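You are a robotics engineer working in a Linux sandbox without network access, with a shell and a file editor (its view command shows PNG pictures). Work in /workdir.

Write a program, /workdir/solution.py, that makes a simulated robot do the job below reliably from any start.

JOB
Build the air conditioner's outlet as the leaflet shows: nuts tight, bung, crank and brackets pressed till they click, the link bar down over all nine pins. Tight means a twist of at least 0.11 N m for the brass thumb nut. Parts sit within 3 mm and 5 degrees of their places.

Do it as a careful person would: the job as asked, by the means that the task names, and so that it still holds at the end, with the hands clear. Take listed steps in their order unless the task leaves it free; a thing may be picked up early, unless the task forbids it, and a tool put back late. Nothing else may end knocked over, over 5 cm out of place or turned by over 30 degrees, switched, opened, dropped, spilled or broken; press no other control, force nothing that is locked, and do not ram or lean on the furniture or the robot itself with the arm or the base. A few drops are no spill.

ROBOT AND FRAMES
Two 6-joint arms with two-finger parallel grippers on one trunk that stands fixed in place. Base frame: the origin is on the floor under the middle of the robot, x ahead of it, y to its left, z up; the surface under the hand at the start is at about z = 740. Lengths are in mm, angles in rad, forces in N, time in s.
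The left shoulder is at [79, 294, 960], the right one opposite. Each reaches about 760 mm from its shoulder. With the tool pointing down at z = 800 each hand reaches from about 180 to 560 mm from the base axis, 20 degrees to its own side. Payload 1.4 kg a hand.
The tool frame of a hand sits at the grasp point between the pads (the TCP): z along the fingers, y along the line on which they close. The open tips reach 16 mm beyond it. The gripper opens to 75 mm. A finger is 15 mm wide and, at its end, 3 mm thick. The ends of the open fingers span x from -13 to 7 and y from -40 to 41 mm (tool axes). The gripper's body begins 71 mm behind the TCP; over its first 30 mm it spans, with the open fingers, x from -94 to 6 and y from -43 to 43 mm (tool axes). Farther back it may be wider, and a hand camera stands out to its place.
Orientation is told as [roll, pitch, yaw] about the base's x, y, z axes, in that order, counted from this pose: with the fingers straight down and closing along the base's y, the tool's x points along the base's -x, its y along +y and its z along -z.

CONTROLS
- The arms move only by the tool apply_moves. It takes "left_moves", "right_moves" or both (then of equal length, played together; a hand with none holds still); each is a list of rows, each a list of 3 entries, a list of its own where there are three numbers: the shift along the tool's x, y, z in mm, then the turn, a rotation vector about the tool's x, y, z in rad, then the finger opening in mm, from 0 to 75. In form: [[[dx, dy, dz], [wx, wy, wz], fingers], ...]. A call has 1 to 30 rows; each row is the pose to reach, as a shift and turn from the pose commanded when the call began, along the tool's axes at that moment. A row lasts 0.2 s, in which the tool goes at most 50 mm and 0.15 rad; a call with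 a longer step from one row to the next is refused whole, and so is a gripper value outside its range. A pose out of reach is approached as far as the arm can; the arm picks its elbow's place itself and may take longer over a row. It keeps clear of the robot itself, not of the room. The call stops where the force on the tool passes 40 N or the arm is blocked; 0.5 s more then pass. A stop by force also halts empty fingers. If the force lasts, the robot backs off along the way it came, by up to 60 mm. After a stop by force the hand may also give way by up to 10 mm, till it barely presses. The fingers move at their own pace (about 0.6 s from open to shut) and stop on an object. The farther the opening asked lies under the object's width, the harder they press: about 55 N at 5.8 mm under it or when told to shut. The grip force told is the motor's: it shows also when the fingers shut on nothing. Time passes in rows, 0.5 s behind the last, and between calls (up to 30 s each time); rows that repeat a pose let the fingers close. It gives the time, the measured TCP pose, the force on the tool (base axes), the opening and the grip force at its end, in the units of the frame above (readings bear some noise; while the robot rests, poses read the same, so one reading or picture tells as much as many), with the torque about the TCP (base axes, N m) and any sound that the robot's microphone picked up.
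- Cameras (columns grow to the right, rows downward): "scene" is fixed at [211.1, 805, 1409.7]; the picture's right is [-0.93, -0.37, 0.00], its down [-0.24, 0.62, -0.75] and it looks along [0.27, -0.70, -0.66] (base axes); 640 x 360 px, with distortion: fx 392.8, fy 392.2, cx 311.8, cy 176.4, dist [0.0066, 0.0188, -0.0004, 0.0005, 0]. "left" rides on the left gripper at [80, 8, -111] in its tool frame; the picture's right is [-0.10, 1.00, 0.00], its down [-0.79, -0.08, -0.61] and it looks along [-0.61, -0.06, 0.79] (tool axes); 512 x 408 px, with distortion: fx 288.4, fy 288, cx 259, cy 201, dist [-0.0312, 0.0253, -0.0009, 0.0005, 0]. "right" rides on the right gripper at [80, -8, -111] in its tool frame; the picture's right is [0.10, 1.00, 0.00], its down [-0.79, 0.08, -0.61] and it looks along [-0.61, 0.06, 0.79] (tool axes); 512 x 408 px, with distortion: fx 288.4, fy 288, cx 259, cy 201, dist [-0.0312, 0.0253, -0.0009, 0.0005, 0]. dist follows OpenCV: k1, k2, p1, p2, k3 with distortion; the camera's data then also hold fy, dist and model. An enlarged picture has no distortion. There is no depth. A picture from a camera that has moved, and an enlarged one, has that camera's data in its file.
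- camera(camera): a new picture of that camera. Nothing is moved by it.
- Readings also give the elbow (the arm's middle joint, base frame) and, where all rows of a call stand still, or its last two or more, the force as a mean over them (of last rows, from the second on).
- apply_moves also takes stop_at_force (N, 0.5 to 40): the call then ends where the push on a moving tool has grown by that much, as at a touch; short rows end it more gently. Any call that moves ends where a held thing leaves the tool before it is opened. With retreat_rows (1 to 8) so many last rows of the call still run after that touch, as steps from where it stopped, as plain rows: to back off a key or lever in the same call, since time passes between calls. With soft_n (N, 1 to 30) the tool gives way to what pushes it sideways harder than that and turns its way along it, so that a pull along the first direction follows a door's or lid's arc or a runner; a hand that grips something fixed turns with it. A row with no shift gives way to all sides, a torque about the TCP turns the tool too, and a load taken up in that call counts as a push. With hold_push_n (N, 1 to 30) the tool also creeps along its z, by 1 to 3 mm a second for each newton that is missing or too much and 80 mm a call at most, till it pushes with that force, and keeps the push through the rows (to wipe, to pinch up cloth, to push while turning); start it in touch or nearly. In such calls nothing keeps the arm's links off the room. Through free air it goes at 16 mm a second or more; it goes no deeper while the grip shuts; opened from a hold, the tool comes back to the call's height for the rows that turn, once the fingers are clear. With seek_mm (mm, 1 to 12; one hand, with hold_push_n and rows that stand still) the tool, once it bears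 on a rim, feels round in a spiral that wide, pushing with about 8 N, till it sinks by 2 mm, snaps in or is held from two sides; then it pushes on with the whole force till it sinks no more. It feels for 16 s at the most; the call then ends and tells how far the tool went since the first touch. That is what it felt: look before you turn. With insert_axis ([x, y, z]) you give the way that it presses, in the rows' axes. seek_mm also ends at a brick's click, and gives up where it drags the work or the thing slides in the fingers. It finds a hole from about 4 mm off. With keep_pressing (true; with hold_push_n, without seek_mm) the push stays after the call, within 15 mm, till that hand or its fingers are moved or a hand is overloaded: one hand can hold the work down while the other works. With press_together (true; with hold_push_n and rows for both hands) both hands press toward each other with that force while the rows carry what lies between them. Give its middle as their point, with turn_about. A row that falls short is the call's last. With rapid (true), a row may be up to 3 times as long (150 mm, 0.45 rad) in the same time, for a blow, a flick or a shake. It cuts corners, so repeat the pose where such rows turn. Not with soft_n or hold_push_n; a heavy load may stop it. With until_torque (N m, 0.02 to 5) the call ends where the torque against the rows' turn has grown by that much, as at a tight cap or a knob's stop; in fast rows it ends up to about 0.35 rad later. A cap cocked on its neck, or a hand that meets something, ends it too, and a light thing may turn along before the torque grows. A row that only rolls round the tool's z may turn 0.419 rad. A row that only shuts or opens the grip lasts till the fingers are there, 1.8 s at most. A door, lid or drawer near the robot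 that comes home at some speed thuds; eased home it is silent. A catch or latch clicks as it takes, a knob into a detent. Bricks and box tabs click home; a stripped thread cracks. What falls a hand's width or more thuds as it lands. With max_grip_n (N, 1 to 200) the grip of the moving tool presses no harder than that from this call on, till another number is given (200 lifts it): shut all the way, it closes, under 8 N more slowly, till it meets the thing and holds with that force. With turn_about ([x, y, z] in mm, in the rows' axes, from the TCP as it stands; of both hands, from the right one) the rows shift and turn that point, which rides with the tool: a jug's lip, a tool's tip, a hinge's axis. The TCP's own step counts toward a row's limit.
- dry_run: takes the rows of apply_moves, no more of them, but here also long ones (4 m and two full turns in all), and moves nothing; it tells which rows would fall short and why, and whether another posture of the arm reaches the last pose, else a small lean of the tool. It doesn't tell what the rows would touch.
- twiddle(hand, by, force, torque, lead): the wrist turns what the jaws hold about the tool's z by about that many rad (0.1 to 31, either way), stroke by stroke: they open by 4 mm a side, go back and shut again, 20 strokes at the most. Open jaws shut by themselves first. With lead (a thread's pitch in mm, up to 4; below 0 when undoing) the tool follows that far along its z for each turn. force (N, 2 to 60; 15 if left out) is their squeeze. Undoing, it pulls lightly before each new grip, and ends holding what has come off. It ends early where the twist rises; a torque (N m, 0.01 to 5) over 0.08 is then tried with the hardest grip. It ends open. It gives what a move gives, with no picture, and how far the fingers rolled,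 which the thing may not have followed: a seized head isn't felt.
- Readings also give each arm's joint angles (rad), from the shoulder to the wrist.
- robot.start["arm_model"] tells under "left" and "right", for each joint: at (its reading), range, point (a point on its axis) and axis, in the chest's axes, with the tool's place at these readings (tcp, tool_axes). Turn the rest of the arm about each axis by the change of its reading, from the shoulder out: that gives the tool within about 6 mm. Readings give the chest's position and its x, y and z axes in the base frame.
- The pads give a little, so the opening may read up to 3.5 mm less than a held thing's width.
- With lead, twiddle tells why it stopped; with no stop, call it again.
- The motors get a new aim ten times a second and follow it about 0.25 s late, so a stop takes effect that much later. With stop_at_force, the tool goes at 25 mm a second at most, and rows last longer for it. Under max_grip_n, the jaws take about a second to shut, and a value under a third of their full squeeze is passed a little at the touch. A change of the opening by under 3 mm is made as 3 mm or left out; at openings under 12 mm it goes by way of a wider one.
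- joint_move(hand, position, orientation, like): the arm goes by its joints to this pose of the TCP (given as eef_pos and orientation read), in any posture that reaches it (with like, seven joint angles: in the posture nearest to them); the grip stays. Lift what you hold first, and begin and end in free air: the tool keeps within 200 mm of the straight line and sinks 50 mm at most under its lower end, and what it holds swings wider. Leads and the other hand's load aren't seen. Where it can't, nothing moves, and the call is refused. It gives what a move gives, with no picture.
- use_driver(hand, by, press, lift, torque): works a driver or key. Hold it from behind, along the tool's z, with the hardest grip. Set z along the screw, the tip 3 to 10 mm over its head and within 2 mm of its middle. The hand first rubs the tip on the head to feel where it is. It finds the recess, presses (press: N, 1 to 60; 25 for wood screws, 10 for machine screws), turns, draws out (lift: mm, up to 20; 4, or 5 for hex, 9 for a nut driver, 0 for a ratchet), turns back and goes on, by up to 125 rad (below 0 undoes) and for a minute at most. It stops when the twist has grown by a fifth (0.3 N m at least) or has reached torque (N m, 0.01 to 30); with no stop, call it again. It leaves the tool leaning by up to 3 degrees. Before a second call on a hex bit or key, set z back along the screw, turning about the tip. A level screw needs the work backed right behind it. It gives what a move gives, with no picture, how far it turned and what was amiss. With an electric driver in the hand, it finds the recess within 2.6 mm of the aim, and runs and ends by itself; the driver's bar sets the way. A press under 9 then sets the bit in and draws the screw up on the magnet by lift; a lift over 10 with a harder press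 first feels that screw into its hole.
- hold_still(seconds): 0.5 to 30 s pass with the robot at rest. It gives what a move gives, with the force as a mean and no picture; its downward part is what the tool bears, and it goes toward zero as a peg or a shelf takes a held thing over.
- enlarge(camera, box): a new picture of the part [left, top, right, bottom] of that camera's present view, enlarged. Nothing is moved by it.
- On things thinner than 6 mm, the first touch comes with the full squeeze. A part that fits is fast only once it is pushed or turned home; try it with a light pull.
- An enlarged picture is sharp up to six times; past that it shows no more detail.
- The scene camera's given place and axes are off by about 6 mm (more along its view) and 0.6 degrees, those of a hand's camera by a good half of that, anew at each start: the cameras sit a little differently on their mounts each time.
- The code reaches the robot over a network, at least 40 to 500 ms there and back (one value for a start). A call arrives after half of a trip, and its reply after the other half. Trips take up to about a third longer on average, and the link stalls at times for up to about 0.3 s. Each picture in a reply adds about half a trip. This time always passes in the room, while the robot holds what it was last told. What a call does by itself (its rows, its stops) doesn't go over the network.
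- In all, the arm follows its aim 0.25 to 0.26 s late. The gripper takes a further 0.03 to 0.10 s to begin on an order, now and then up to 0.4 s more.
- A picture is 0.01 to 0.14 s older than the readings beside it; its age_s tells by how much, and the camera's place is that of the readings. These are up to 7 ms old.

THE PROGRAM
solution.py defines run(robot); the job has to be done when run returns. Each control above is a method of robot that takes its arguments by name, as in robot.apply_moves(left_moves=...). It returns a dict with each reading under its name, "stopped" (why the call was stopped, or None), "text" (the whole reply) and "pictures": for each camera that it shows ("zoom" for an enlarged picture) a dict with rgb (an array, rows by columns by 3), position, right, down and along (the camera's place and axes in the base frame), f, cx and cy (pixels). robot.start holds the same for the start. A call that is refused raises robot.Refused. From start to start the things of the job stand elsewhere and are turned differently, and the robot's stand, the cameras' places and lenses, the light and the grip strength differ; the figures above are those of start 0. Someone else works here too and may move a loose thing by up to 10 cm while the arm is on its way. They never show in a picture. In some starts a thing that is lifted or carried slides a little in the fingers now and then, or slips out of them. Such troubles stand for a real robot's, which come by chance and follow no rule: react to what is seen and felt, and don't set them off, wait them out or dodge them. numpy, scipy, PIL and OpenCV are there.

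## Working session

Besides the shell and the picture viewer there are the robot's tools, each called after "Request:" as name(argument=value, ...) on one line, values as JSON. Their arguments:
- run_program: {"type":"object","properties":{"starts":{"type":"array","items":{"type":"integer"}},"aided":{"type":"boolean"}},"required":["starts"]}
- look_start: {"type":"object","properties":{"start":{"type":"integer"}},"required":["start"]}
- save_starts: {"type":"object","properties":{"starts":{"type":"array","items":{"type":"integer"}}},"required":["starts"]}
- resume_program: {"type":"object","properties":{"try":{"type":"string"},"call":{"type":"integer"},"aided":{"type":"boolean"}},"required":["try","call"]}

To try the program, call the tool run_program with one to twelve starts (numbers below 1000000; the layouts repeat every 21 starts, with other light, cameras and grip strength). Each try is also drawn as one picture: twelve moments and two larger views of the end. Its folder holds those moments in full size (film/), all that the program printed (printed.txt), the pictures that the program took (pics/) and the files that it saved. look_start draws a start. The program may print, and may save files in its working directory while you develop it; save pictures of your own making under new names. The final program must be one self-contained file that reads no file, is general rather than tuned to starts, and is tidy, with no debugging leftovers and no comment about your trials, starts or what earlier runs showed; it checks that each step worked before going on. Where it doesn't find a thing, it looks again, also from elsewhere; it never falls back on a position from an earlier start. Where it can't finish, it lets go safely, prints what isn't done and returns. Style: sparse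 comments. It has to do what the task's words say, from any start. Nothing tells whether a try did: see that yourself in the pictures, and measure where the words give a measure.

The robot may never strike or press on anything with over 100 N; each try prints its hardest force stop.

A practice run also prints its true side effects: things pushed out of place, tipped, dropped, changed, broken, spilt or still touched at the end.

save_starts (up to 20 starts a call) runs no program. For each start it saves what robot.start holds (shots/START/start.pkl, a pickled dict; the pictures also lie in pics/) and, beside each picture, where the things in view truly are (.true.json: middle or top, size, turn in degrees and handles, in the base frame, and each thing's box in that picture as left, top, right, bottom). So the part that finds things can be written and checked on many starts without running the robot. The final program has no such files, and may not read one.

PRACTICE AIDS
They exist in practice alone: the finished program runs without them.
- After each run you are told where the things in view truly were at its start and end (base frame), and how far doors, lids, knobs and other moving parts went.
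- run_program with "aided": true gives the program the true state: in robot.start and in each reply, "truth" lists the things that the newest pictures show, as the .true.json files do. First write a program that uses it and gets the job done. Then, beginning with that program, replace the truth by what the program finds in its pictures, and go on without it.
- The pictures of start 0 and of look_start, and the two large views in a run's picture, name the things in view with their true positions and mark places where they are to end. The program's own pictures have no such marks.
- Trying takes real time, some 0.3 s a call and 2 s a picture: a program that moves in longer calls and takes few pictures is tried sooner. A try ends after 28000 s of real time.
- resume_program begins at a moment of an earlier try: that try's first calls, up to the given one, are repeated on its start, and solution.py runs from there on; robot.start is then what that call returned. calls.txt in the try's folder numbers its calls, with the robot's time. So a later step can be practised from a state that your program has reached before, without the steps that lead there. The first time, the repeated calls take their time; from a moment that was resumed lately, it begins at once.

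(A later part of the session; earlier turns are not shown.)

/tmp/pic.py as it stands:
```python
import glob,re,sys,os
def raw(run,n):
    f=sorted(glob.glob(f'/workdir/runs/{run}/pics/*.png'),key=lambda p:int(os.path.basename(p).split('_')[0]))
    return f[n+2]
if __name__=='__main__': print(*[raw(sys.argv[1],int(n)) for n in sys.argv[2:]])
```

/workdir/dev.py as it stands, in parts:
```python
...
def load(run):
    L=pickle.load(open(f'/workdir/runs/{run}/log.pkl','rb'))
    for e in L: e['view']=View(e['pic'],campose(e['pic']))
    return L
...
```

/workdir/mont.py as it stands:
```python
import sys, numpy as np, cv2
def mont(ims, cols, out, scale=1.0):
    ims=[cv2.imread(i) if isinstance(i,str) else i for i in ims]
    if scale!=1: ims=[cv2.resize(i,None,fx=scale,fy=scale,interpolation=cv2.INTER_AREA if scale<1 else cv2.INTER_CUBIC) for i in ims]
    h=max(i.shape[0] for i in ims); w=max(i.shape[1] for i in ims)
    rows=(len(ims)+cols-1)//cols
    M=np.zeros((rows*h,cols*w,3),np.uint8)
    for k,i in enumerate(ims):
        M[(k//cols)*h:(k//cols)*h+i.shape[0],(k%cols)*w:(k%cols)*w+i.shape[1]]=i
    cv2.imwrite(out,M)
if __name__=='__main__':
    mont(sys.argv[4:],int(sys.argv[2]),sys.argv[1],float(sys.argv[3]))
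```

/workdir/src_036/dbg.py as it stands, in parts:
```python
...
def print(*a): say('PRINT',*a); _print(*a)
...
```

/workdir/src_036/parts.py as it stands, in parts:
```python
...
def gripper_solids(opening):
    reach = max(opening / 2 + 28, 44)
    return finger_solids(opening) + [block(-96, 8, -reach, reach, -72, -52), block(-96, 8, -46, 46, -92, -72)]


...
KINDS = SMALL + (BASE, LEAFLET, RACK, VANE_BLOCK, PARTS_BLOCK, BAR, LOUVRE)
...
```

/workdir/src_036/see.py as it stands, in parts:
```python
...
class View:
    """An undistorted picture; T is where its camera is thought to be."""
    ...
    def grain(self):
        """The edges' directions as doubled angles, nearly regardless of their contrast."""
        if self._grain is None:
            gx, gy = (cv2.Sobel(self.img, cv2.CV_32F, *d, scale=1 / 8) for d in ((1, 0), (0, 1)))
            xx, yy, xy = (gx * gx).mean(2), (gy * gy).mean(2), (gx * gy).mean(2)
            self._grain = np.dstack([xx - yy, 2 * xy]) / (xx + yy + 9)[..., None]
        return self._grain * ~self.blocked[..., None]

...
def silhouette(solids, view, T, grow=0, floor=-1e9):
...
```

```bash
cd /workdir && python mont.py v/a.jpg 2 1.3 $(python /tmp/pic.py 036_start104 421 422 423 424); sed -n 1262,1330p runs/036_start104/out.txt | cut -c1-200; cat src/arm.py
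```

```text
2232 c1139     v419 see bracket 0.87/122 s0 [-0.2 -0.1 -0.  -0.1 -0.1  0.1] 
2236 c1143     v420 held bracket 0.86/99 s0 [ 0.3 -0.1 -0.4  0.2 -0.1  0.1] 
2236 c1143  picked inhand [ 0.1 -0.  -0.1 -0.1  0.1 -0.1]
2236 c1143  place w 29.1 52.9
2240 c1144     ! r F [-2.8 -1.7 -0.5] M [0.03, -0.02, 0.03] z837.1 w 0.0 stopped in row 6 (right hand): the held thing left the tool; the commanded pose is now the measured one
2240 c1144   forget bracket [480.2 -99.1 800.9] y-91 t0
2242 c1145 PRINT again: the bracket has slipped out of the fingers
2242 c1145  search bracket
2248 c1146       trim [ 0.5 -0.2  0.4] 0.2
2248 c1147     v421 see base 0.99/115 s1 [-0.3 -0.7 -1.  -0.1  0.   0. ] 
2248 c1147     v421 see parts block 1.00/79 s3 [-0.   1.3  0.8  0.  -0.  -0. ] 
2253 c1148       trim [-1.2 -0.3 -1.3] 0.7
2253 c1149     v422 see base 1.00/30 s1 [-0.4  0.9 -0.1  0.1  0.1 -0. ] 
2257 c1150       trim [-0.9  0.  -1.3] 0.2
2257 c1151     v423 see base 0.96/113 s0 [-0.3  0.6  0.   0.1  0.   0. ] 
2257 c1151     v423 see parts block 0.95/88 s2 [-0.5  1.   0.7 -0.  -0.1 -0. ] 
2260 c1152       trim [1.3 0.3 1.2] 0.5
2260 c1153     v424 see base 0.89/19 s3 [-2.1  0.3 -0.8 -0.   0.3  0. ] 
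2264 c1154       trim [ 1.   1.  -0.3] 0.3
2267 c1156       trim [-0.6  0.4  0.1] 0.4
2270 c1158       trim [-0.6 -0.5  0.1] 0.3
2273 c1160       trim [-0.2  0.1  0.1] 0.2
2276 c1162       trim [ 0.5 -0.6 -0.5] 0.6
2280 c1164       trim [-0.2 -0.3  0.1] 0.4
2284 c1166       trim [-1.1  0.7  0.2] 0.2
2291 c1168       trim [-0.3  0.1 -1. ] 0.3
2294 c1170       trim [ 0.2 -0.1  0.1] 0.2
2296 c1172       trim [ 0.5 -0.7 -0.7] 0.3
2300 c1174       trim [-0.4  0.6  0.6] 0.3
2304 c1175       trim [1.1 0.6 0.8] 0.2
2307 c1177       trim [ 0.6 -0.3 -0.1] 0.6
2310 c1179       trim [ 1.4 -0.  -0.2] 0.6
2313 c1181       trim [-0.2  0.1 -0.4] 0.3
2316 c1183       trim [0.4 0.7 0.1] 0.3
2320 c1185       trim [ 0.6  0.2 -0.4] 0.2
2324 c1187       trim [ 0.6 -0.4  0.4] 0.3
2331 c1189       trim [0.2 0.5 0.9] 0.3
2333 c1191       trim [0.7 0.1 0.6] 0.1
2336 c1193       trim [ 0.6  0.2 -0.2] 0.3
2336 c1194   thing base [523.3  94.5 739.4] y-91 t0 w0.94
2336 c1194   thing louvre [399.9 104.6 760.3] y87 t2 w0.92
2336 c1194   thing link bar [554.6 107.6 801.2] y-91 t0 w0.90
2336 c1194   thing rack [373.  106.  739.9] y87 t0 w0.94
2336 c1194   thing vane block [451.2 385.9 740.2] y-0 t0 w0.84
2336 c1194   thing parts block [ 447.  -183.1  740.1] y-2 t0 w0.92
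2336 c1194   thing leaflet [694.1  84.  744.3] y-87 t1 w0.94
2336 c1194   thing vane [539.9 279.8 744.5] y-90 t0 w1.32
2336 c1194   thing vane [536.1  79.1 744.5] y-91 t0 w1.34
2336 c1194   thing vane [537.8 159.3 745.8] y-91 t1 w1.39
2336 c1194   thing vane [537.  119.9 744.1] y-92 t1 w1.41
2336 c1194   thing vane [539.1 239.4 744.4] y-91 t0 w1.04
2336 c1194   thing vane [534.3  -0.6 744.5] y-91 t0 w1.30
2336 c1194   thing vane [535.2  39.4 744.6] y-91 t0 w1.16
2336 c1194   thing vane [538.2 199.  744.4] y-92 t1 w1.20
2336 c1194   thing motor [534.  -63.3 743.9] y-92 t0 w1.42
2336 c1194   thing nut [532.7 -89.7 763.5] y-91 t0 w1.47
2336 c1194   thing nut [533.7 -37.7 763.8] y-91 t0 w1.38
2336 c1194   thing crank [533.7 -63.3 765.9] y-91 t0 w1.43
2336 c1194   thing bung [566.  113.5 744.8] y134 t1 w1.51
2336 c1194   thing bracket [488.2 290.4 744.6] y89 t0 w1.48
2336 c1194 PRINT again: no bracket is to be seen
2336 c1194  search bracket
2344 c1195       trim [-0.5 -0.6  0.2] 0.2
2348 c1196       trim [-0.1  0.   1.7] 0.2
2348 c1197     v445 see base 0.99/116 s3 [ 1.1 -1.3 -1.1 -0.1 -0.  -0.2] 
2348 c1197     v445 see parts block 1.00/78 s0 [ 0.1  0.3  0.5  0.  -0.  -0. ] 
2353 c1198       trim [-0.8  0.   0.2] 0.3
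2353 c1199     v446 see base 1.00/29 s2 [-0.6  1.  -0.3  0.1  0.1 -0. ] 
2357 c1200       trim [ 0.1 -0.5 -0.7] 0.5


# ---------------------------------------------------------------- one arm

STIFFNESS = vec(300, 420, 380, 14, 13, 10.2)
SCATTER = np.diag((vec(0.6, 0.6, 0.9, 0.25, 0.25, 0.25) * MM_DEG) ** 2)
PLAY, NEAR_ENOUGH = 0.0025, 0.0007


class Arm:
    """Moves one hand to true poses and takes its pictures.

    The first joint has play: read and sent tell where its link stands, and its motor is led by that much."""

    def __init__(self, robot, hand, belief):
        self.robot, self.hand, self.belief = robot, hand, belief
        self.clicked = self.dropped = False
        self.link = read_joints(hand, robot.start)[0]
        self.note(robot.start)
        self.sent, self.lead, self.doubt = self.read, self.ahead, 2 * SCATTER
        self.opening = 75.0
        self.held = None

    def note(self, reply):
        self.reply = reply
        self.clicked |= 'snap' in reply['text']
        self.dropped |= 'left the tool' in reply['text']
        read, self.q = read_pose(self.hand, reply), read_joints(self.hand, reply)
        motor = joints(self.hand, read)[0]
        self.q[0] = self.link = np.clip(self.link, motor - PLAY, motor + PLAY)
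        self.ahead = motor - self.link
        self.read = self.spun(read, -self.ahead)
        self.width = reply[self.hand + '_opening']
        self.force = vec(*reply[self.hand + '_force'])

    def spun(self, T, angle):
        return about(root(self.hand), vec(0, 0, 0, 0, 0, angle)) @ T

    def pose(self):
        return self.read @ self.belief.error(self.hand, self.q)

    def aim(self, T):
        """The pose to command so that the hand truly comes to T."""
        q = self.q
        for _ in range(4):
            R = T @ inv(self.belief.error(self.hand, q))
            q = joints(self.hand, R)
        return forward(self.hand, q)

    def play(self, poses, opening=None, **how):
        """Commands these poses, a row each; says whether the hand got through them."""
        if opening is not None:
            self.opening = float(min(max(opening, 0), 75))
        poses = [T for A, B in zip([self.sent] + poses, poses) for T in between(A, B, 45, 0.14)]
        for chunk in (poses[i:i + 30] for i in range(0, len(poses), 30)):
            origin, steps, link = self.spun(self.sent, self.lead), [], self.link
            self.lead = 0.0
            for T, turn in zip(chunk, joints(self.hand, np.array(chunk))[:, 0]):
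                if abs(turn - link) > NEAR_ENOUGH:
                    if (turn - link) * self.lead < 0:
                        self.link = link
                    self.lead, link = math.copysign(PLAY, turn - link), turn
                steps.append(log(inv(origin) @ self.spun(T, self.lead)))
            for a, b in zip(steps, steps[1:]):
                turn = np.linalg.norm(b[3:])
                if turn > 2 and a[3:] @ b[3:] < 0:
                    b[3:] *= 1 - 2 * math.pi / turn
            rows = [[s[:3].tolist(), s[3:].tolist(), self.opening] for s in steps]
            self.note(self.robot.apply_moves(**{self.hand + '_moves': rows}, **how))
            if self.reply['stopped'] or 'out of reach' in self.reply['text']:
                self.sent, self.lead, self.doubt = self.read, self.ahead, 4 * SCATTER
                return not self.reply['stopped'] and gap(self.read, chunk[-1])[0] < 3
            J = carried(np.eye(3), self.sent[:3, 3], chunk[-1][:3, 3])
            self.sent, self.doubt = chunk[-1], J @ self.doubt @ J.T + 0.02 * SCATTER
        return True

    def trim(self):
        """Rows count from the last command, which isn't told; a hand at rest in free air shows it."""
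        read = self.spun(self.read, self.ahead - self.lead)
        miss = np.concatenate([(read - self.sent)[:3, 3], log(read @ inv(self.sent))[3:]])
        if miss @ np.linalg.solve(self.doubt + SCATTER, miss) > 50:
            self.doubt = self.doubt + np.outer(miss, miss)
        gain = self.doubt @ np.linalg.inv(self.doubt + SCATTER)
        self.sent = about(self.sent[:3, 3], gain @ miss) @ self.sent
        self.doubt = self.doubt - gain @ self.doubt

    def stir(self, T, rows):
        """Rows that barely move: the motors close in on their aim only while it changes."""
        return [raised(T, 0.1 * (i % 2)) for i in range(rows, 0, -1)][1:] + [T] if rows else []

    def line(self, T, step=25.0, stir=0, opening=None, **how):
        B = self.aim(T)
        return self.play(between(self.sent, B, step, step / 150) + self.stir(B, stir), opening, **how)

    def swing(self, qs, stir=0, opening=None):
        """Goes by the joints through the postures qs."""
        poses, qa = [], joints(self.hand, self.sent)
        for qb in qs:
            far, turn = np.max([gap(forward(self.hand, qa + (qb - qa) * t), forward(self.hand, qa + (qb - qa) * (t + 0.1)))
                                for t in np.arange(10) / 10], 0)
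            n = int(max(far / 4.0, turn / 0.0135)) + 1
            poses += [forward(self.hand, qa + (qb - qa) * (i + 1) / n) for i in range(n)]
            qa = qb
        return not poses or self.play(poses + self.stir(poses[-1], stir), opening)

    def fingers(self, opening, rows=1, **how):
        return self.play([self.sent] * rows, opening, **how)

    def leverage(self, q, point):
        """The joints' torques for a push of one newton straight down at the point."""
        _, points, axes = joint_lines(self.hand, q)
        return -np.cross(axes, point - points)[:, 2] / 1000

    def press(self, point, most, travel):
        """Pushes straight down at the point, ever harder, till a snap is heard. Joints and links give
        way aslant, so each joint is led on by as much as it will yield."""
        rest, flex = self.sent, self.belief.flex(self.hand)
        torque = self.leverage(joints(self.hand, rest), point)
        local = apply(inv(self.pose()), point)
        drive, sunk, push = 0.0, 0.0, max(self.force[2], 0)

        def lean(wanted):
            nonlocal drive, push
            drive += 0.6 * (wanted - push)
            ok = self.swing([joints(self.hand, raised(rest, -sunk)) + torque * (drive / STIFFNESS + wanted * flex)])
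            push = max(self.force[2], 0)
            return ok

        for _ in range(30):
            if self.clicked or push > most or not lean(min(push + 6, most + 2)):
                break
            true = forward(self.hand, joints(self.hand, self.read) - torque * push * flex)
            sunk = np.clip(apply(rest, local)[2] - apply(true, local)[2], 0, travel)
        if not self.reply['stopped']:
            for _ in range(6):
                if push > 3.5:
                    lean(max(push - 15, 0) * 0.8)
        return self.clicked

    def sees(self, p):
        local = apply(inv(self.pose() @ self.belief.mount(self.hand)), p)
        return 60 < local[2] < 260 and (np.abs(local[:2]) < vec(0.65, 0.5) * local[2]).all()

    def look(self, points=None, most=5.0):
        """A picture; with points, one enlarged as far as they all stay in it."""
        zoom = 1.0
        if points is not None:
            local = apply(inv(self.pose() @ self.belief.mount(self.hand)), points)
            uv = np.clip(local[:, :2] / np.maximum(local[:, 2:], 20) * self.lens[0] + self.lens[1], 0, self.lens[2])
            zoom = min(most, (self.lens[2] / (np.ptp(uv, axis=0) + 1)).min())
        if zoom < 1.25:
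            picture = self.robot.camera(camera=self.hand)['pictures'][self.hand]
        else:
            half = self.lens[2] / 2 / zoom
            middle = np.clip((uv.min(0) + uv.max(0)) / 2, half, self.lens[2] - half)
            box = np.concatenate([middle - half, middle + half]).tolist()
            picture = self.robot.enlarge(camera=self.hand, box=box)['pictures']['zoom']
        view = View(picture, self.belief.mount(self.hand))
        view.hand, view.q, view.read, view.opening, view.load = self.hand, self.q, self.read, self.width, self.held
        view.blocked = silhouette(gripper_solids(self.width), view, np.eye(4), 2 + zoom)
        self.belief.move_to(self.hand, self.q)
        view.T = self.belief.camera(view)
        return view

    @property
    def lens(self):
        picture = self.robot.start['pictures'][self.hand]
        return picture['f'], vec(picture['cx'], picture['cy']), vec(*picture['rgb'].shape[1::-1])
```

View /workdir/v/a.jpg

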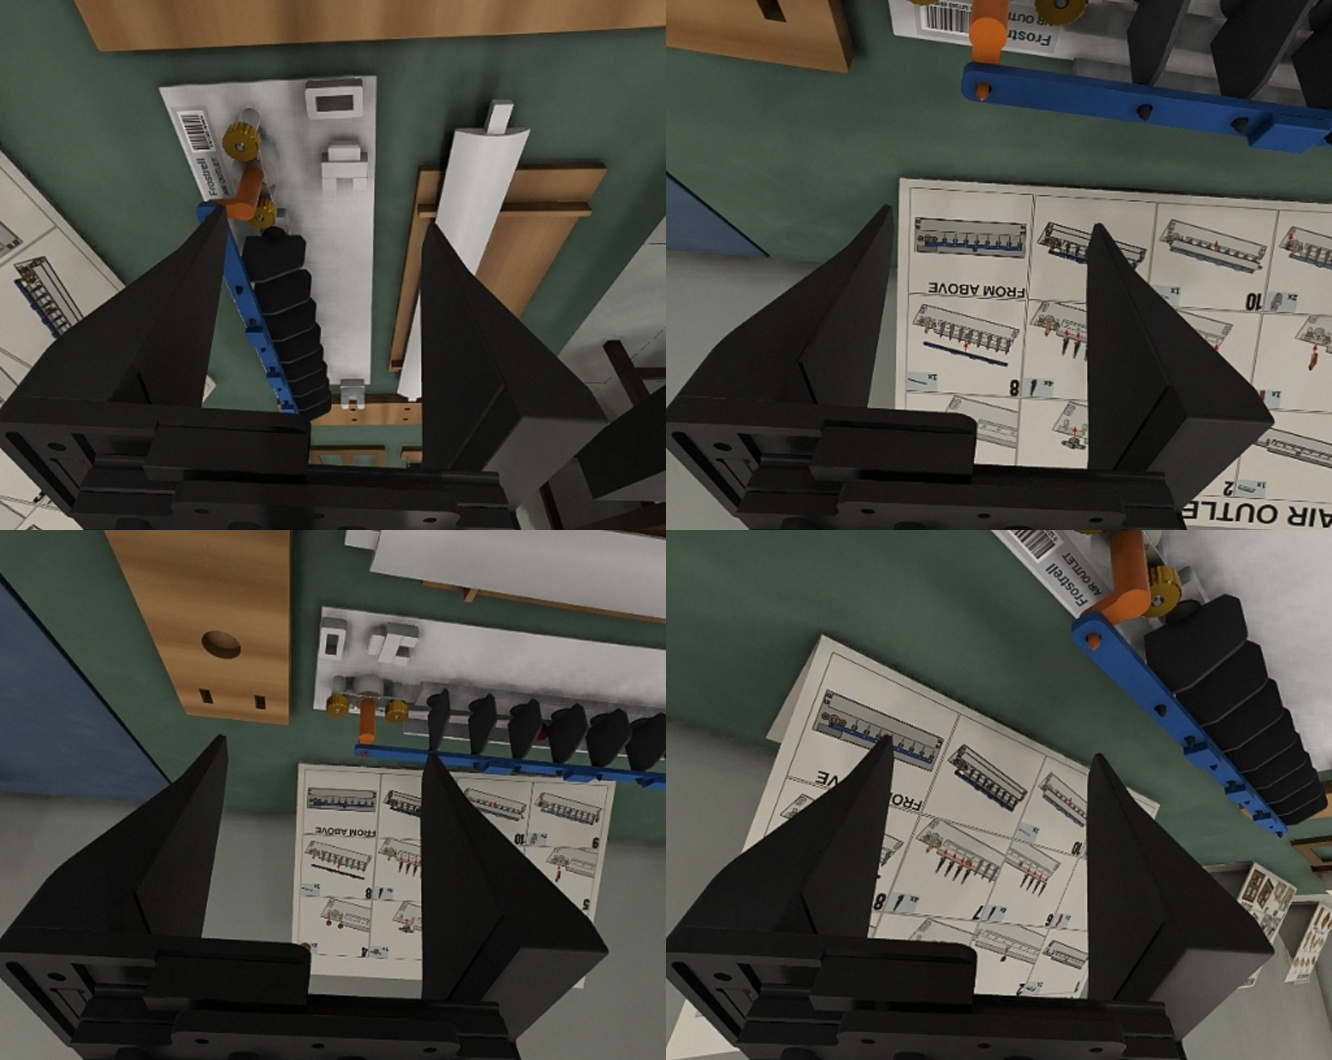

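```bash
cd /workdir && grep -H "slipped out" runs/0{2[5-9],3*}_*/out.txt | sed 's/.*the \(.*\) has slipped.*/\1/' | sort | uniq -c; ls -d runs/0{2[5-9],3*}_* | wc -l; grep -H -A6 "motor has slipped" runs/0*/out.txt | grep -v trim | cut -c1-200 | head -60; cat t_why.py | head -30
```

```text
      1 bracket
      1 bung
      1 louvre
      1 motor
      2 vane
85
runs/035_start94/out.txt: 215 c109 PRINT again: the motor has slipped out of the fingers
runs/035_start94/out.txt- 215 c109  search motor
runs/035_start94/out.txt- 218 c111     v45 see base 0.97/164 s3 [ 0.8 -1.8 -0.5 -0.1  0.  -0.2] 
runs/035_start94/out.txt- 218 c111     v45 see parts block 0.82/101 s2 [-0.   0.1  1.5 -0.1 -0.1 -0. ] 
runs/035_start94/out.txt- 222 c113     v46 see base 0.99/146 s2 [-0.4  1.1  0.1  0.1 -0.   0.1] 
from t_plan import *
K={k.name:k for k in KINDS}
def dump(f):
    x,things,bare,strange,outline,goal=pickle.load(open(f,'rb')); B=Belief(startof(runof(0))); B.x=x; S=Scene(B); S.bare,S.strange,S.outline=bare,strange,outline
    for n,T,seat,it in things:
        t=Thing(K[n],T); t.seat=seat; S.things.append(t)
        if it: thing=t
        if seat is None and (it or t.kind not in SMALL): B.put(t,T,(1,)*6)
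    S.base=S.all(BASE)[0]; return S,thing,goal
def why(P,t,T):
    rel=P.relief(t); g=P.grips(t.kind); like=likenesses(t.kind); out=[]
    for hand in SIDE:
        if shoulder_distance(hand,T[:3,3])>800: continue
        Ts,cl,w=[],[],[]
        for Sm in like:
            c=g.clear(T@Sm); k=c<np.inf; Ts+=list(T@Sm@g.G[k]); cl+=list(c[k]); w+=list(g.width[k])
        Ts,cl,w=map(np.array,(Ts,cl,w))
        if not len(Ts): out.append('noclear'); continue
        e=P.reach(hand,Ts); r=np.minimum(rel.room(Ts,cl+4.5),rel.room(Ts,w)); a=P.allowed(hand,Ts,cl+14)
        out.append('%s r%.0f n%d reach%d room%d both%d allowed%d bestroom%.1f bestease%.2f'%(hand[0],shoulder_distance(hand,T[:3,3]),len(Ts),(e>.045).sum(),(r>0).sum(),((e>.045)&(r>0)).sum(),((e>.045)&(r>0)&a).sum(),r[e>.045].max(initial=-99),e[r>0].max(initial=-9)))
    return ' | '.join(out)
def pic(P,t,T,name,half=150):
    rel=P.relief(t); h=np.clip((rel.height-TABLE)*4+40,0,255).astype(np.uint8); im=cv2.cvtColor(h,cv2.COLOR_GRAY2BGR); im[~P.spread(rel,P.scene.table())&(h==40)]=(60,0,0)
    for r in t.kind.shape.solids: cv2.polylines(im,[cv2.convexHull(np.int32((apply(T,np.vstack(r))[:,:2]-rel.low)[:,::-1]))],True,(0,0,255),1)
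    for hd in SIDE: cv2.line(im,tuple(np.int32(root(hd)[:2]-rel.low)[::-1].tolist()),tuple(np.int32(T[:2,3]-rel.low)[::-1].tolist()),(0,120,0),1)
    i,j=np.int32(T[:2,3]-rel.low); im=np.pad(im,((200,200),(200,200),(0,0)))[200+i-half:200+i+half,200+j-half:200+j+half][::-1,::-1].copy(); cv2.putText(im,name,(2,12),0,.45,(0,255,255),1); return im
if __name__=='__main__':
    ims=[]
    for s,k,p in ((2,BRACKET,(773,-267)),(3,BRACKET,(764,-384)),(7,CRANK,(605,-376)),(10,NUT,(226,-405)),(11,CRANK,(319,-305)),(14,BRACKET,(642,80)),(17,NUT,(438,-233)),(19,BRACKET,(652,7))):
        S=scene(s); P=Planner(S); P.grips=GR.get; t=min(S.all(k),key=lambda t:np.linalg.norm(t.T[:2,3]-p)); T=upright(k,t.T); print(s,k.name,T[:3,3].round(),T[2,:3].round(1),why(P,t,T)); ims.append(pic(P,t,T,f'{s} {k.name}'))
```

```bash
cd /workdir && cat src/plan.py | sed -n 1,330p
```

```text
# ---------------------------------------------------------------- room for the gripper

def skin(rings, step):
    """Points on the sides of a solid."""
    pts = []
    for a, b in zip(rings, rings[1:]):
        for t in np.linspace(0, 1, int(np.linalg.norm(b - a, axis=1).max() / step) + 2):
            ring = a + (b - a) * t
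            for p, q in zip(ring, np.roll(ring, -1, 0)):
                pts += list(np.linspace(p, q, int(np.linalg.norm(q - p) / step) + 1, endpoint=False))
    return np.array(pts)


def gripper_cloud():
    """Points on the shut gripper, the side that each opens to, and the grade of berth that it needs."""
    groups = [(skin(s, (4, 7, 12)[i % 3]), 1 - 2 * (i // 3), i % 3) for i, s in enumerate(finger_solids(0))]
    bulk = [block(-96, 8, -46, 46, -92, -52), block(-96, 8, -1, 1, -53, -52), block(-75, -13, -30, 30, -195, -92),
            [level(oblong(62, 86, -22, 22), -103), level(oblong(66, 98, -22, 22), -122), level(oblong(40, 80, -22, 22), -150)],
            block(0, 60, -8, 8, -128, -116)]
    groups += [(skin(s, 15), 0, 2) for s in bulk]
    return (np.vstack([g[0] for g in groups]).astype(np.float32),
            *(np.concatenate([np.full(len(g[0]), g[k]) for g in groups]) for k in (1, 2)))


CLOUD, CLOUD_SIDE, CLOUD_GRADE = gripper_cloud()
BERTHS = ((1, 0.8), (3, 2.5), (6, 7), (14, 22), (26, 28))


class Relief:
    """The height of what stands at each place, grown by each berth (sideways, upwards)."""

    def __init__(self, things, low=(-100, -760), high=(1020, 820), floor=TABLE, extra=None):
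        self.low = vec(*low)
        self.height = np.full(tuple(np.subtract(high, low)), floor, np.float32)
        for shape, T, grow in things:
            for rings, (normals, offsets) in zip(shape.solids, shape.hulls):
                normals = normals @ T[:3, :3].T
                self.add(apply(T, np.vstack(rings)), normals, offsets + normals @ T[:3, 3], grow)
            if shape.well is not None:
                cv2.fillConvexPoly(self.height, np.int32((apply(T, shape.well)[:, :2] - self.low)[:, ::-1] * 16), TABLE + 4, shift=4)
        if extra is not None:
            self.height = np.maximum(self.height, extra(self))
        grown, maps, last = self.height, [], 0
        for aside, above in BERTHS:
            grown, last = cv2.dilate(grown, disc(aside - last)), aside
            maps.append(grown + above)
        self.maps = np.array(maps)

    def add(self, corners, normals, offsets, grow):
        at = np.clip(np.floor(corners[:, :2].min(0) - self.low - grow - 1), 0, None).astype(int)
        to = np.clip(np.ceil(corners[:, :2].max(0) - self.low + grow + 2), 0, None).astype(int)
        part = self.height[at[0]:to[0], at[1]:to[1]]
        if part.size:
            mask = np.zeros(part.shape, np.uint8)
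            cv2.fillConvexPoly(mask, cv2.convexHull(np.int32((corners[:, :2] - self.low - at)[:, ::-1] * 16)), 1, shift=4)
            top, roofs = np.full(part.shape, -1e4, np.float32), normals[:, 2] > 0.3
            planes = (offsets[roofs] - (np.argwhere(mask) + self.low + at) @ normals[roofs, :2].T) / normals[roofs, 2]
            top[mask > 0] = planes.min(1, initial=corners[:, 2].max())
            np.maximum(part, cv2.dilate(top, disc(grow)), part)

    @contextlib.contextmanager
    def lowered(self, by):
        """For a while, the fingertips may come that much too low."""
        self.maps[0] -= by
        yield
        self.maps[0] += by

    def cells(self, pts):
        i = np.clip((pts[..., :2] - (self.low - 0.5).astype(np.float32)).astype(np.int32), 0, np.array(self.height.shape) - 1)
        return i[..., 0], i[..., 1]

    def over(self, pts, grade):
        """How far the lowest of the points lies over its berth."""
        return (pts[..., 2] - self.maps[(grade,) + self.cells(pts)]).min(-1)

    def room(self, Ts, openings, more=0, least=0):
        """The same for the gripper at each of the tool poses."""
        out = np.zeros(len(Ts))
        grade = np.clip(CLOUD_GRADE + more, least, len(BERTHS) - 1)
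        for i in range(0, len(Ts), 500):
            T = Ts[i:i + 500].astype(np.float32)
            half = (np.broadcast_to(openings, len(Ts))[i:i + 500, None, None] * CLOUD_SIDE[:, None] / 2).astype(np.float32)
            out[i:i + 500] = self.over(CLOUD @ T[:, :3, :3].transpose(0, 2, 1) + T[:, None, :3, 3] + half * T[:, None, :3, 1], grade)
        return out


# ---------------------------------------------------------------- grips

ALL_ROUND = range(0, 180, 15)
STANDING, LYING = np.eye(4), rot_y(math.pi / 2)
NUT_GRIP, NUT_OPENING = 9.8, 29.0
PADS = (((0, 0, 8.5), 0.0), ((1, 0, 12.5), 0.3), ((3, 0, 14), 0.8))
# Where a part can be held: the point between the pads, about how wide it is there,
# the headings of the closing line in the given axes, and a cost.
HOLDS = {
    BUNG: [((0, 0, 13.5), 17, STANDING, [90], 0), ((0, 0, 15), 17, STANDING, [90], 0.3)],
    NUT: [((0, 0, NUT_GRIP), 19.8, STANDING, [90], 0)],
    MOTOR: [((0, 0, z), 28.2, STANDING, range(60, 121, 10), c) for z, c in ((11, 0), (15.5, 0.6))] +
           [((0, 0, 27.5), 5, STANDING, ALL_ROUND, 2)],
    CRANK: [((0, 0, z), 13, STANDING, (0, 30, 60, 84, 96, 120, 150), 0) for z in (13, 17, 21, 29)] + [((0, 0, 17.5), 35, LYING, [0], 2)] +
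           [((x, 7.55, 32), 28.1, STANDING, [90], 1.2 + abs(x) / 3) for x in (-1, 0, 1)],
    BRACKET: [((x, 0, z), 30, STANDING, [90], abs(x) / 5) for x in (-2, 0, 2) for z in (19, 28)] +
             [((0, y, z), 11.8, STANDING, [0], c) for y, z, c in ((0, 18, 0), (10, 28, 0.5), (-10, 28, 0.5))] +
             [((x, y * s, z), w, LYING, [90 + a * s for a in angles], 2) for x in (-1.5, 1.5) for s in (1, -1)
              for y, z, w, angles in ((0, 22.6, 38.5, (30, 40)), (2.6, 18.2, 41.5, (53, 63)), (7, 17.5, 35, (90,)))],
    VANE: [((0, y, z), 2.5, STANDING, [0], abs(y) / 30) for y, z in ((2, 46), (-3, 42), (-8, 40), (-13, 38), (-18, 35), (11, 42), (15, 36))] +
          [((0, 17, z), 4.4, STANDING, ALL_ROUND, 7) for z in (60, 62.3)] +
          [((0, -1.7, z), 46.2, STANDING, [90], 1.5) for z in (25, 35)] + [((0, 0, 4.5), 7.8, STANDING, range(0, 180, 30), 3)] +
          [((x * s, -1.7, 23), 46.2, STANDING, [90 + 5 * s], 2 + x / 2) for s in (1, -1) for x in (-1.5, -0.5, 0.5, 1.5, 2.5)],
    BAR: [((x, 0, z), w, STANDING, [a], c + abs(x) / 45) for x in (-111.5, -31.5, 48.5)
          for z, w, a, c in ((6, 13.9, 90, 0), (9, 23.4, 0, 0.6), (10, 23.4, 0, 1))],
    LOUVRE: [((x, 0, 1), 42, STANDING, [90], abs(x) / 40) for x in range(-100, 101, 5)],
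    BASE: [((x, RAIL_Y, 11), 22, STANDING, [90], abs(x) / 100) for x in range(-165, 100, 40)] +
          [((x, 61.8, 15), 3.2, STANDING, [90], 0.5 + abs(x) / 100) for x in range(-165, 100, 40)] +
          [((x, y, 11), 18, STANDING, [0], 2.5) for x, y in SOCKETS]}
SPARES = (14.0, 9.0, 6.0, 4.5)
# How far over its seat a part may be when the fingers open.
LEFT_AT = {BUNG: -1.5, MOTOR: 1.5, NUT: 5.0, CRANK: -1.0, VANE: 1.0, BAR: 1.0, BRACKET: -1.5, LOUVRE: 1.0}


class Grips:
    """Every way to hold a kind of part, as tool poses in the part's axes."""

    def __init__(self, kind):
        self.kind, self._clear = kind, {}
        rows = []
        for centre, nominal, axes, headings, cost in HOLDS[kind]:
            pts = kind.shape.points[np.linalg.norm(kind.shape.points - centre, axis=1) < 130]
            for yaw in [a - 90 + flip for a in headings for flip in (0, 180)[:2 if kind.turn == 360 else 1]]:
                for pitch in sorted({*range(-180, 180, 10), -135, -45, 45, 55, 65, 135}) if kind in SMALL else range(-50, 51, 5):
                    for pad, extra in PADS:
                        G = pose(centre) @ axes @ aimed((0, 0, 0), yaw, pitch) @ pose(-vec(*pad))
                        local = apply(inv(G), pts)
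                        near = local[np.abs(local[:, 1]) < nominal / 2 + 25]
                        low, high = self.shut(near)
                        if abs(high - low - nominal) < 1.2:
                            extra += 1.5 * any(abs(np.ptp(self.shut(near - 2 * way)) - nominal) > 1.2 for way in (UP, -G[2, :3]))
                            G = G @ shift(y=(low + high) / 2)
                            span = 2 * np.abs(local[:, 1] - (low + high) / 2).max()
                            rows.append((G, high - low, span, apply(G, pad), cost + extra))
        self.G, self.width, self.span, self.centre, self.cost = map(np.array, zip(*rows))

    @staticmethod
    def rim(pts):
        """How far the points lie within the fingers' outline, as seen along the closing line."""
        x, _, z = pts.T
        return np.minimum(np.minimum(16 - z, 7 - x), (x - np.interp(z, (-54, -33, -11.4, 16), (-96, -49, -26, -5.5))) * 0.8)

    @staticmethod
    def shut(pts):
        """Where the two pads meet these points, if they do so well inside their rims and nothing else is met."""
        (_, y, z), rim = pts.T, Grips.rim(pts)
        pad = (rim > 1.2) & (z > -11)
        if not pad.any():
            return 0, 0
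        low, high = y[pad].min(), y[pad].max()
        out = np.maximum(low - y, y - high)
        met = (rim > -0.6) & (z > -95) & (out > np.interp(z, (-50, -49, -33, -11.4), (-99, 3, 2, 0.5)))
        return (0, 0) if met.any() else (low, high)

    def clear(self, T):
        """For each grip, the width that the fingers must open past to come down over the part at T; inf if none will do."""
        key = tuple(np.round(T[2, :3], 2))
        if key not in self._clear:
            R = pose(R=T[:3, :3])
            Ts, clear = R @ self.G, np.full(len(self.G), np.inf)
            own = Relief([(self.kind.shape, R, 0)], (-240, -240), (240, 240), -1000)
            for widths in (self.width, self.span):
                k = np.flatnonzero((Ts[:, 2, 2] < -0.3) & (np.abs(Ts[:, 2, 1]) < 0.45) & (clear == np.inf) & (widths < 62))
                k = k[own.room(Ts[k], widths[k] + SPARES[2]) > 0]
                clear[k] = widths[k]
            self._clear[key] = clear
        return self._clear[key]


def fingertip_poses():
    """Tool poses that bring the lowest point of the fingertips to the origin, and the opening in each."""
    rows = []
    for yaw, pitch, (roll, opening), side in itertools.product(range(-180, 180, 15), (-30, -15, 0, 15, 30, 40, 48, 55),
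                                                               ((3, 0), (25, 0), (40, 0), (52, 0), (58, 30), (65, 30)), (1, -1)):
        R = aimed((0, 0, 0), yaw, pitch, roll * side)
        tips = apply(R, (CLOUD + np.outer(CLOUD_SIDE, (0, opening / 2, 0)))[CLOUD[:, 2] > 10])
        rows += [(pose(-tips[tips[:, 2].argmin()]) @ R, opening)] * (tilt(R) < 70 * DEG)
    return map(np.array, zip(*rows))


def upright(kind, T):
    """A round part's pose, spun so that its x leans up as far as it can."""
    return T @ rot_z(math.atan2(T[2, 1], T[2, 0])) if kind.turn == 0 and abs(T[2, 2]) < 0.95 else T


def likenesses(kind):
    return [rot_z(a * DEG) for a in range(0, 360, kind.turn or 15)]


Site = collections.namedtuple('Site', 'T anchor entry cost')
Leg = collections.namedtuple('Leg', 'hand G width centre site onto cost first_clear last_clear index')


class Planner:
    """Finds grips, places to change the grip at, and ways through the air."""

    def __init__(self, scene):
        self.scene, self.belief, self.grips, self.shunned = scene, scene.belief, functools.lru_cache(Grips), []
        feet = Shape([rod(64, 800, 1400, root(hand)[:2]) for hand in SIDE], step=500)
        self.body = Relief([(BEAM, np.eye(4), 0), (feet, np.eye(4), 0)], high=(200, 820), floor=0)

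    def relief(self, but=None):
        things = [(BEAM, np.eye(4), 0)]
        for t in sorted(self.scene.standing(but), key=lambda t: t.kind not in BOARDS):
            known = t.seat is not None or t in self.belief.things
            things.append((t.kind.shape, t.T, 8 if t.kind is LEAFLET else 0 if known else 4))
        return Relief(things, extra=self.strange)

    def spread(self, relief, grid):
        """A map on the scene's coarse grid, brought to the relief's."""
        M = np.array([[CELL, 0, GRID_Y[0] - relief.low[1]], [0, CELL, GRID_X[0] - relief.low[0]]])
        return cv2.warpAffine(grid.astype(np.uint8), M, relief.height.shape[::-1]) > 0

    def strange(self, relief):
        """Things that are no part of the job are given a hand's width."""
        return TABLE + np.float32(45) * self.spread(relief, self.scene.strange)

    def postures(self, hand, Ts):
        x = self.belief.x[self.belief.part(hand)]
        return joints(hand, inv(about(root(hand), x[Belief.ROOT])) @ Ts) - x[:6]

    def reach(self, hand, Ts, rise=45):
        return np.minimum(slack(self.postures(hand, Ts)), slack(self.postures(hand, raised(Ts, rise))))

    def allowed(self, hand, Ts, openings):
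        """Whether the robot, which goes by its own readings, takes these poses to be clear of its body."""
        ok = Ts[:, 0, 3] > 340
        k = np.flatnonzero(~ok)
        if len(k):
            read = np.array([forward(hand, q) for q in self.postures(hand, Ts[k])])
            ok[k] = self.body.room(read, np.broadcast_to(openings, len(Ts))[k], least=2) > 0
        return ok

    def price(self, relief, hand, Ts, widths, clears, weight=1.0):
        """What it costs to hold something with each of these tool poses; inf where it can't be done."""
        ease = self.reach(hand, Ts)
        cost = weight * (np.arccos(np.clip(-Ts[:, 2, 2], -1, 1)) / 0.75) ** 2 + np.interp(ease, (0.045, 0.1, 0.17), (2.3, 0.6, 0))
        cost[ease < 0.045] = np.inf
        for openings, more, fine in ((clears + SPARES[3], 0, np.inf), (widths, 0, np.inf), (clears + SPARES[2], 0, 1.0),
                                     (clears + SPARES[0], 0, 0.5), (clears + SPARES[1], 1, 0.7)):
            k = np.flatnonzero(cost < np.inf)
            cost[k[relief.room(Ts[k], openings[k], more) < 0]] += fine
        k = np.flatnonzero(cost < np.inf)
        cost[k[~self.allowed(hand, Ts[k], clears[k] + SPARES[0])]] = np.inf
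        return cost

    def prices(self, relief, kind, T, only=None, weight=1.0):
        """For each hand and grip, the price with the part at T and which likeness of it has that."""
        grips, like = self.grips(kind), np.array(likenesses(kind))
        cost = np.full((len(SIDE), len(grips.G), len(like)), np.inf)
        clears = np.array([grips.clear(T @ S) for S in like]).T
        for h, hand in enumerate(SIDE):
            g, s = np.nonzero((clears < np.inf) & (True if only is None else only[h][:, None]))
            if len(g) and shoulder_distance(hand, T[:3, 3]) < 800:
                cost[h, g, s] = self.price(relief, hand, T @ like[s] @ grips.G[g], grips.width[g], clears[g, s], weight)
        return cost.min(2), cost.argmin(2)

    def possible(self, arm, T, give):
        """Whether the tool can go there with what it holds, or stops short by no more than give."""
        return self.reach(arm.hand, T[None], 20)[0] > 0.005 and self.relief().room(T[None], arm.grip_width)[0] > -give

    def opening(self, thing, T, clear):
        """How wide the fingers may open around the part with the tool at T."""
        relief = self.relief(thing)
        return min(clear + next((s for s in SPARES if relief.room(T[None], clear + s)[0] > 0), SPARES[-1]), 75)

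    def way(self, arm, goal, opening):
        """Postures that lead up, across and down to the goal."""
        relief, hand, widest = self.relief(), arm.hand, max(opening, arm.width)

        def room(Ts):
            over = relief.room(Ts, widest, 4)
            if arm.held:
                load = apply(arm.held.T, arm.held.kind.shape.points[::5])
                over = np.minimum(over, relief.over(load @ Ts[:, :3, :3].transpose(0, 2, 1) + Ts[:, None, :3, 3], 4))
            return over

        def within(q):
            return np.clip(q, Q_LOW + 0.035, Q_HIGH - 0.035)

        ends = np.array([arm.pose(), goal])
        if gap(*ends)[0] > 45:
            # A long way leads over anything that may stand there unseen.
            relief.maps[4] = np.maximum(relief.maps[4], TABLE + 80)
        up, down = ([within(joints(hand, arm.aim(raised(T, rise)))) for rise in np.linspace(0, need, math.ceil(need / 25) + 1)]
                    for T, need in zip(ends, np.clip(-room(ends), 0, 150)))
        best = None
        for back, out in ((0, 0), (0.1, 0), (0, 0.25), (0.2, 0), (0.1, 0.45), (0.35, 0), (0.3, 0.45), (0.5, 0)):
            across = within(np.linspace(up[-1], down[-1], 24) - vec(0, back, out, -out / 2, 0, 0))
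            read = np.array([forward(hand, q) for q in across])
            true = read @ np.array([self.belief.error(hand, q) for q in across])
            worst = min(room(true).min() + 8, self.body.room(read, widest, least=2).min())
            if slack(across).min() > -0.01 and (best is None or worst > best[0]):
                best = worst, list(across[[0, -1]]) * bool(back + out)
                if worst > 0:
                    break
        return up[1:] + (best[1] if best else []) + down[::-1]

    def vantages(self, hand, p, wide):
        """Tool poses from which the camera has a free view of p, each from another side, the best first."""
        relief, eye = self.relief(), self.belief.mount(hand)[:3, 3]
        rows = [(aimed(p, yaw, pitch) @ pose(-vec(*spot)), cost + abs(pitch - 15) / 40)
                for spot, cost in (((15, 0, 70), 1.5 * wide), ((20, 0, 130), 0.7), ((0, 0, 200), 1.8 - wide))
                for yaw in range(-180, 180, 20) for pitch in range(-20, 61, 10)]
        Ts, cost = map(np.array, zip(*rows))
        q = self.postures(hand, Ts)
        cost += 0.25 * np.abs(q[:, 5]) + 8 * np.maximum(0.2 - slack(q), 0)
        ok = slack(q) > 0.08
        ok[ok] = relief.room(Ts[ok], 75, 3) > 0
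        ok[ok] = self.allowed(hand, Ts[ok], 85)
        rays = Ts[:, :3, :3] @ eye + Ts[:, :3, 3] - p
        cost += 2 * (relief.over(p + rays[:, None] * np.linspace(0.2, 1, 25)[:, None], 3) < -22)
        chosen = []
        for i in np.flatnonzero(ok)[np.argsort(cost[ok])]:
            chosen += [i] * all(unit(rays[i]) @ unit(rays[j]) < 0.92 for j in chosen)
        return list(Ts[chosen[:4]])

    def pull(self, thing, moves):
        """The hand, the opening, a pose in which a fingertip bears on the thing, and the first of the moves that it can make."""
        relief, own = self.relief(thing), Relief([(thing.kind.shape, thing.T, 0)], floor=0)
        pts, (turns, openings) = apply(thing.T, thing.kind.shape.points), fingertip_poses()
        middle, steps = vec(*pts.mean(0)[:2], pts[:, 2].max()), np.arange(-8, 9) * 2.5
```

```bash
cd /workdir && cat > t_white.py <<'E'
from dev import *
import time
sys.path.insert(0,'/tmp'); from pic import raw
from PIL import Image
K={k.name:k for k in KINDS}
def viewof(run,n,fits):
    f=raw(run,n); P=json.load(open(f[:-4]+'.json')); P=P.get('camera',P); P['rgb']=np.array(Image.open(f).convert('RGB'))
    e=[e for e in fits if e['n']==n and e['kind']=='base'][-1]
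    v=View(P,e['mount']); zoom=v.f[0]/288
    v.blocked=silhouette(gripper_solids(e['opening']),v,np.eye(4),2+zoom); v.T=e['cam']; v.hand=e['hand']
    return v,e['cam']@e['C']
if __name__=='__main__':
    run='036_start104'; fits=pickle.load(open(f'runs/{run}/fits.pkl','rb'))
    ns=sorted({e['n'] for e in fits if e['kind']=='base' and e['n']>420 and e['amount']>60}); print(ns)
    fs=[]
    for n in ns[:2]+ns[3:7]:
        v,B=viewof(run,n,fits); g=np.linalg.norm(v.grain(),axis=2)
        cv2.imwrite(f'/tmp/g{n}.png',np.hstack([v.raw[:,:,::-1],cv2.cvtColor((g*255).astype(np.uint8),cv2.COLOR_GRAY2BGR)])); fs.append(f'/tmp/g{n}.png')
    print(*fs)
E
python t_white.py; python mont.py v/a.jpg 2 0.9 /tmp/g4*.png
```

```text
[421, 423, 445, 447, 469, 471, 497]
/tmp/g421.png /tmp/g423.png /tmp/g447.png /tmp/g469.png /tmp/g471.png /tmp/g497.png
```

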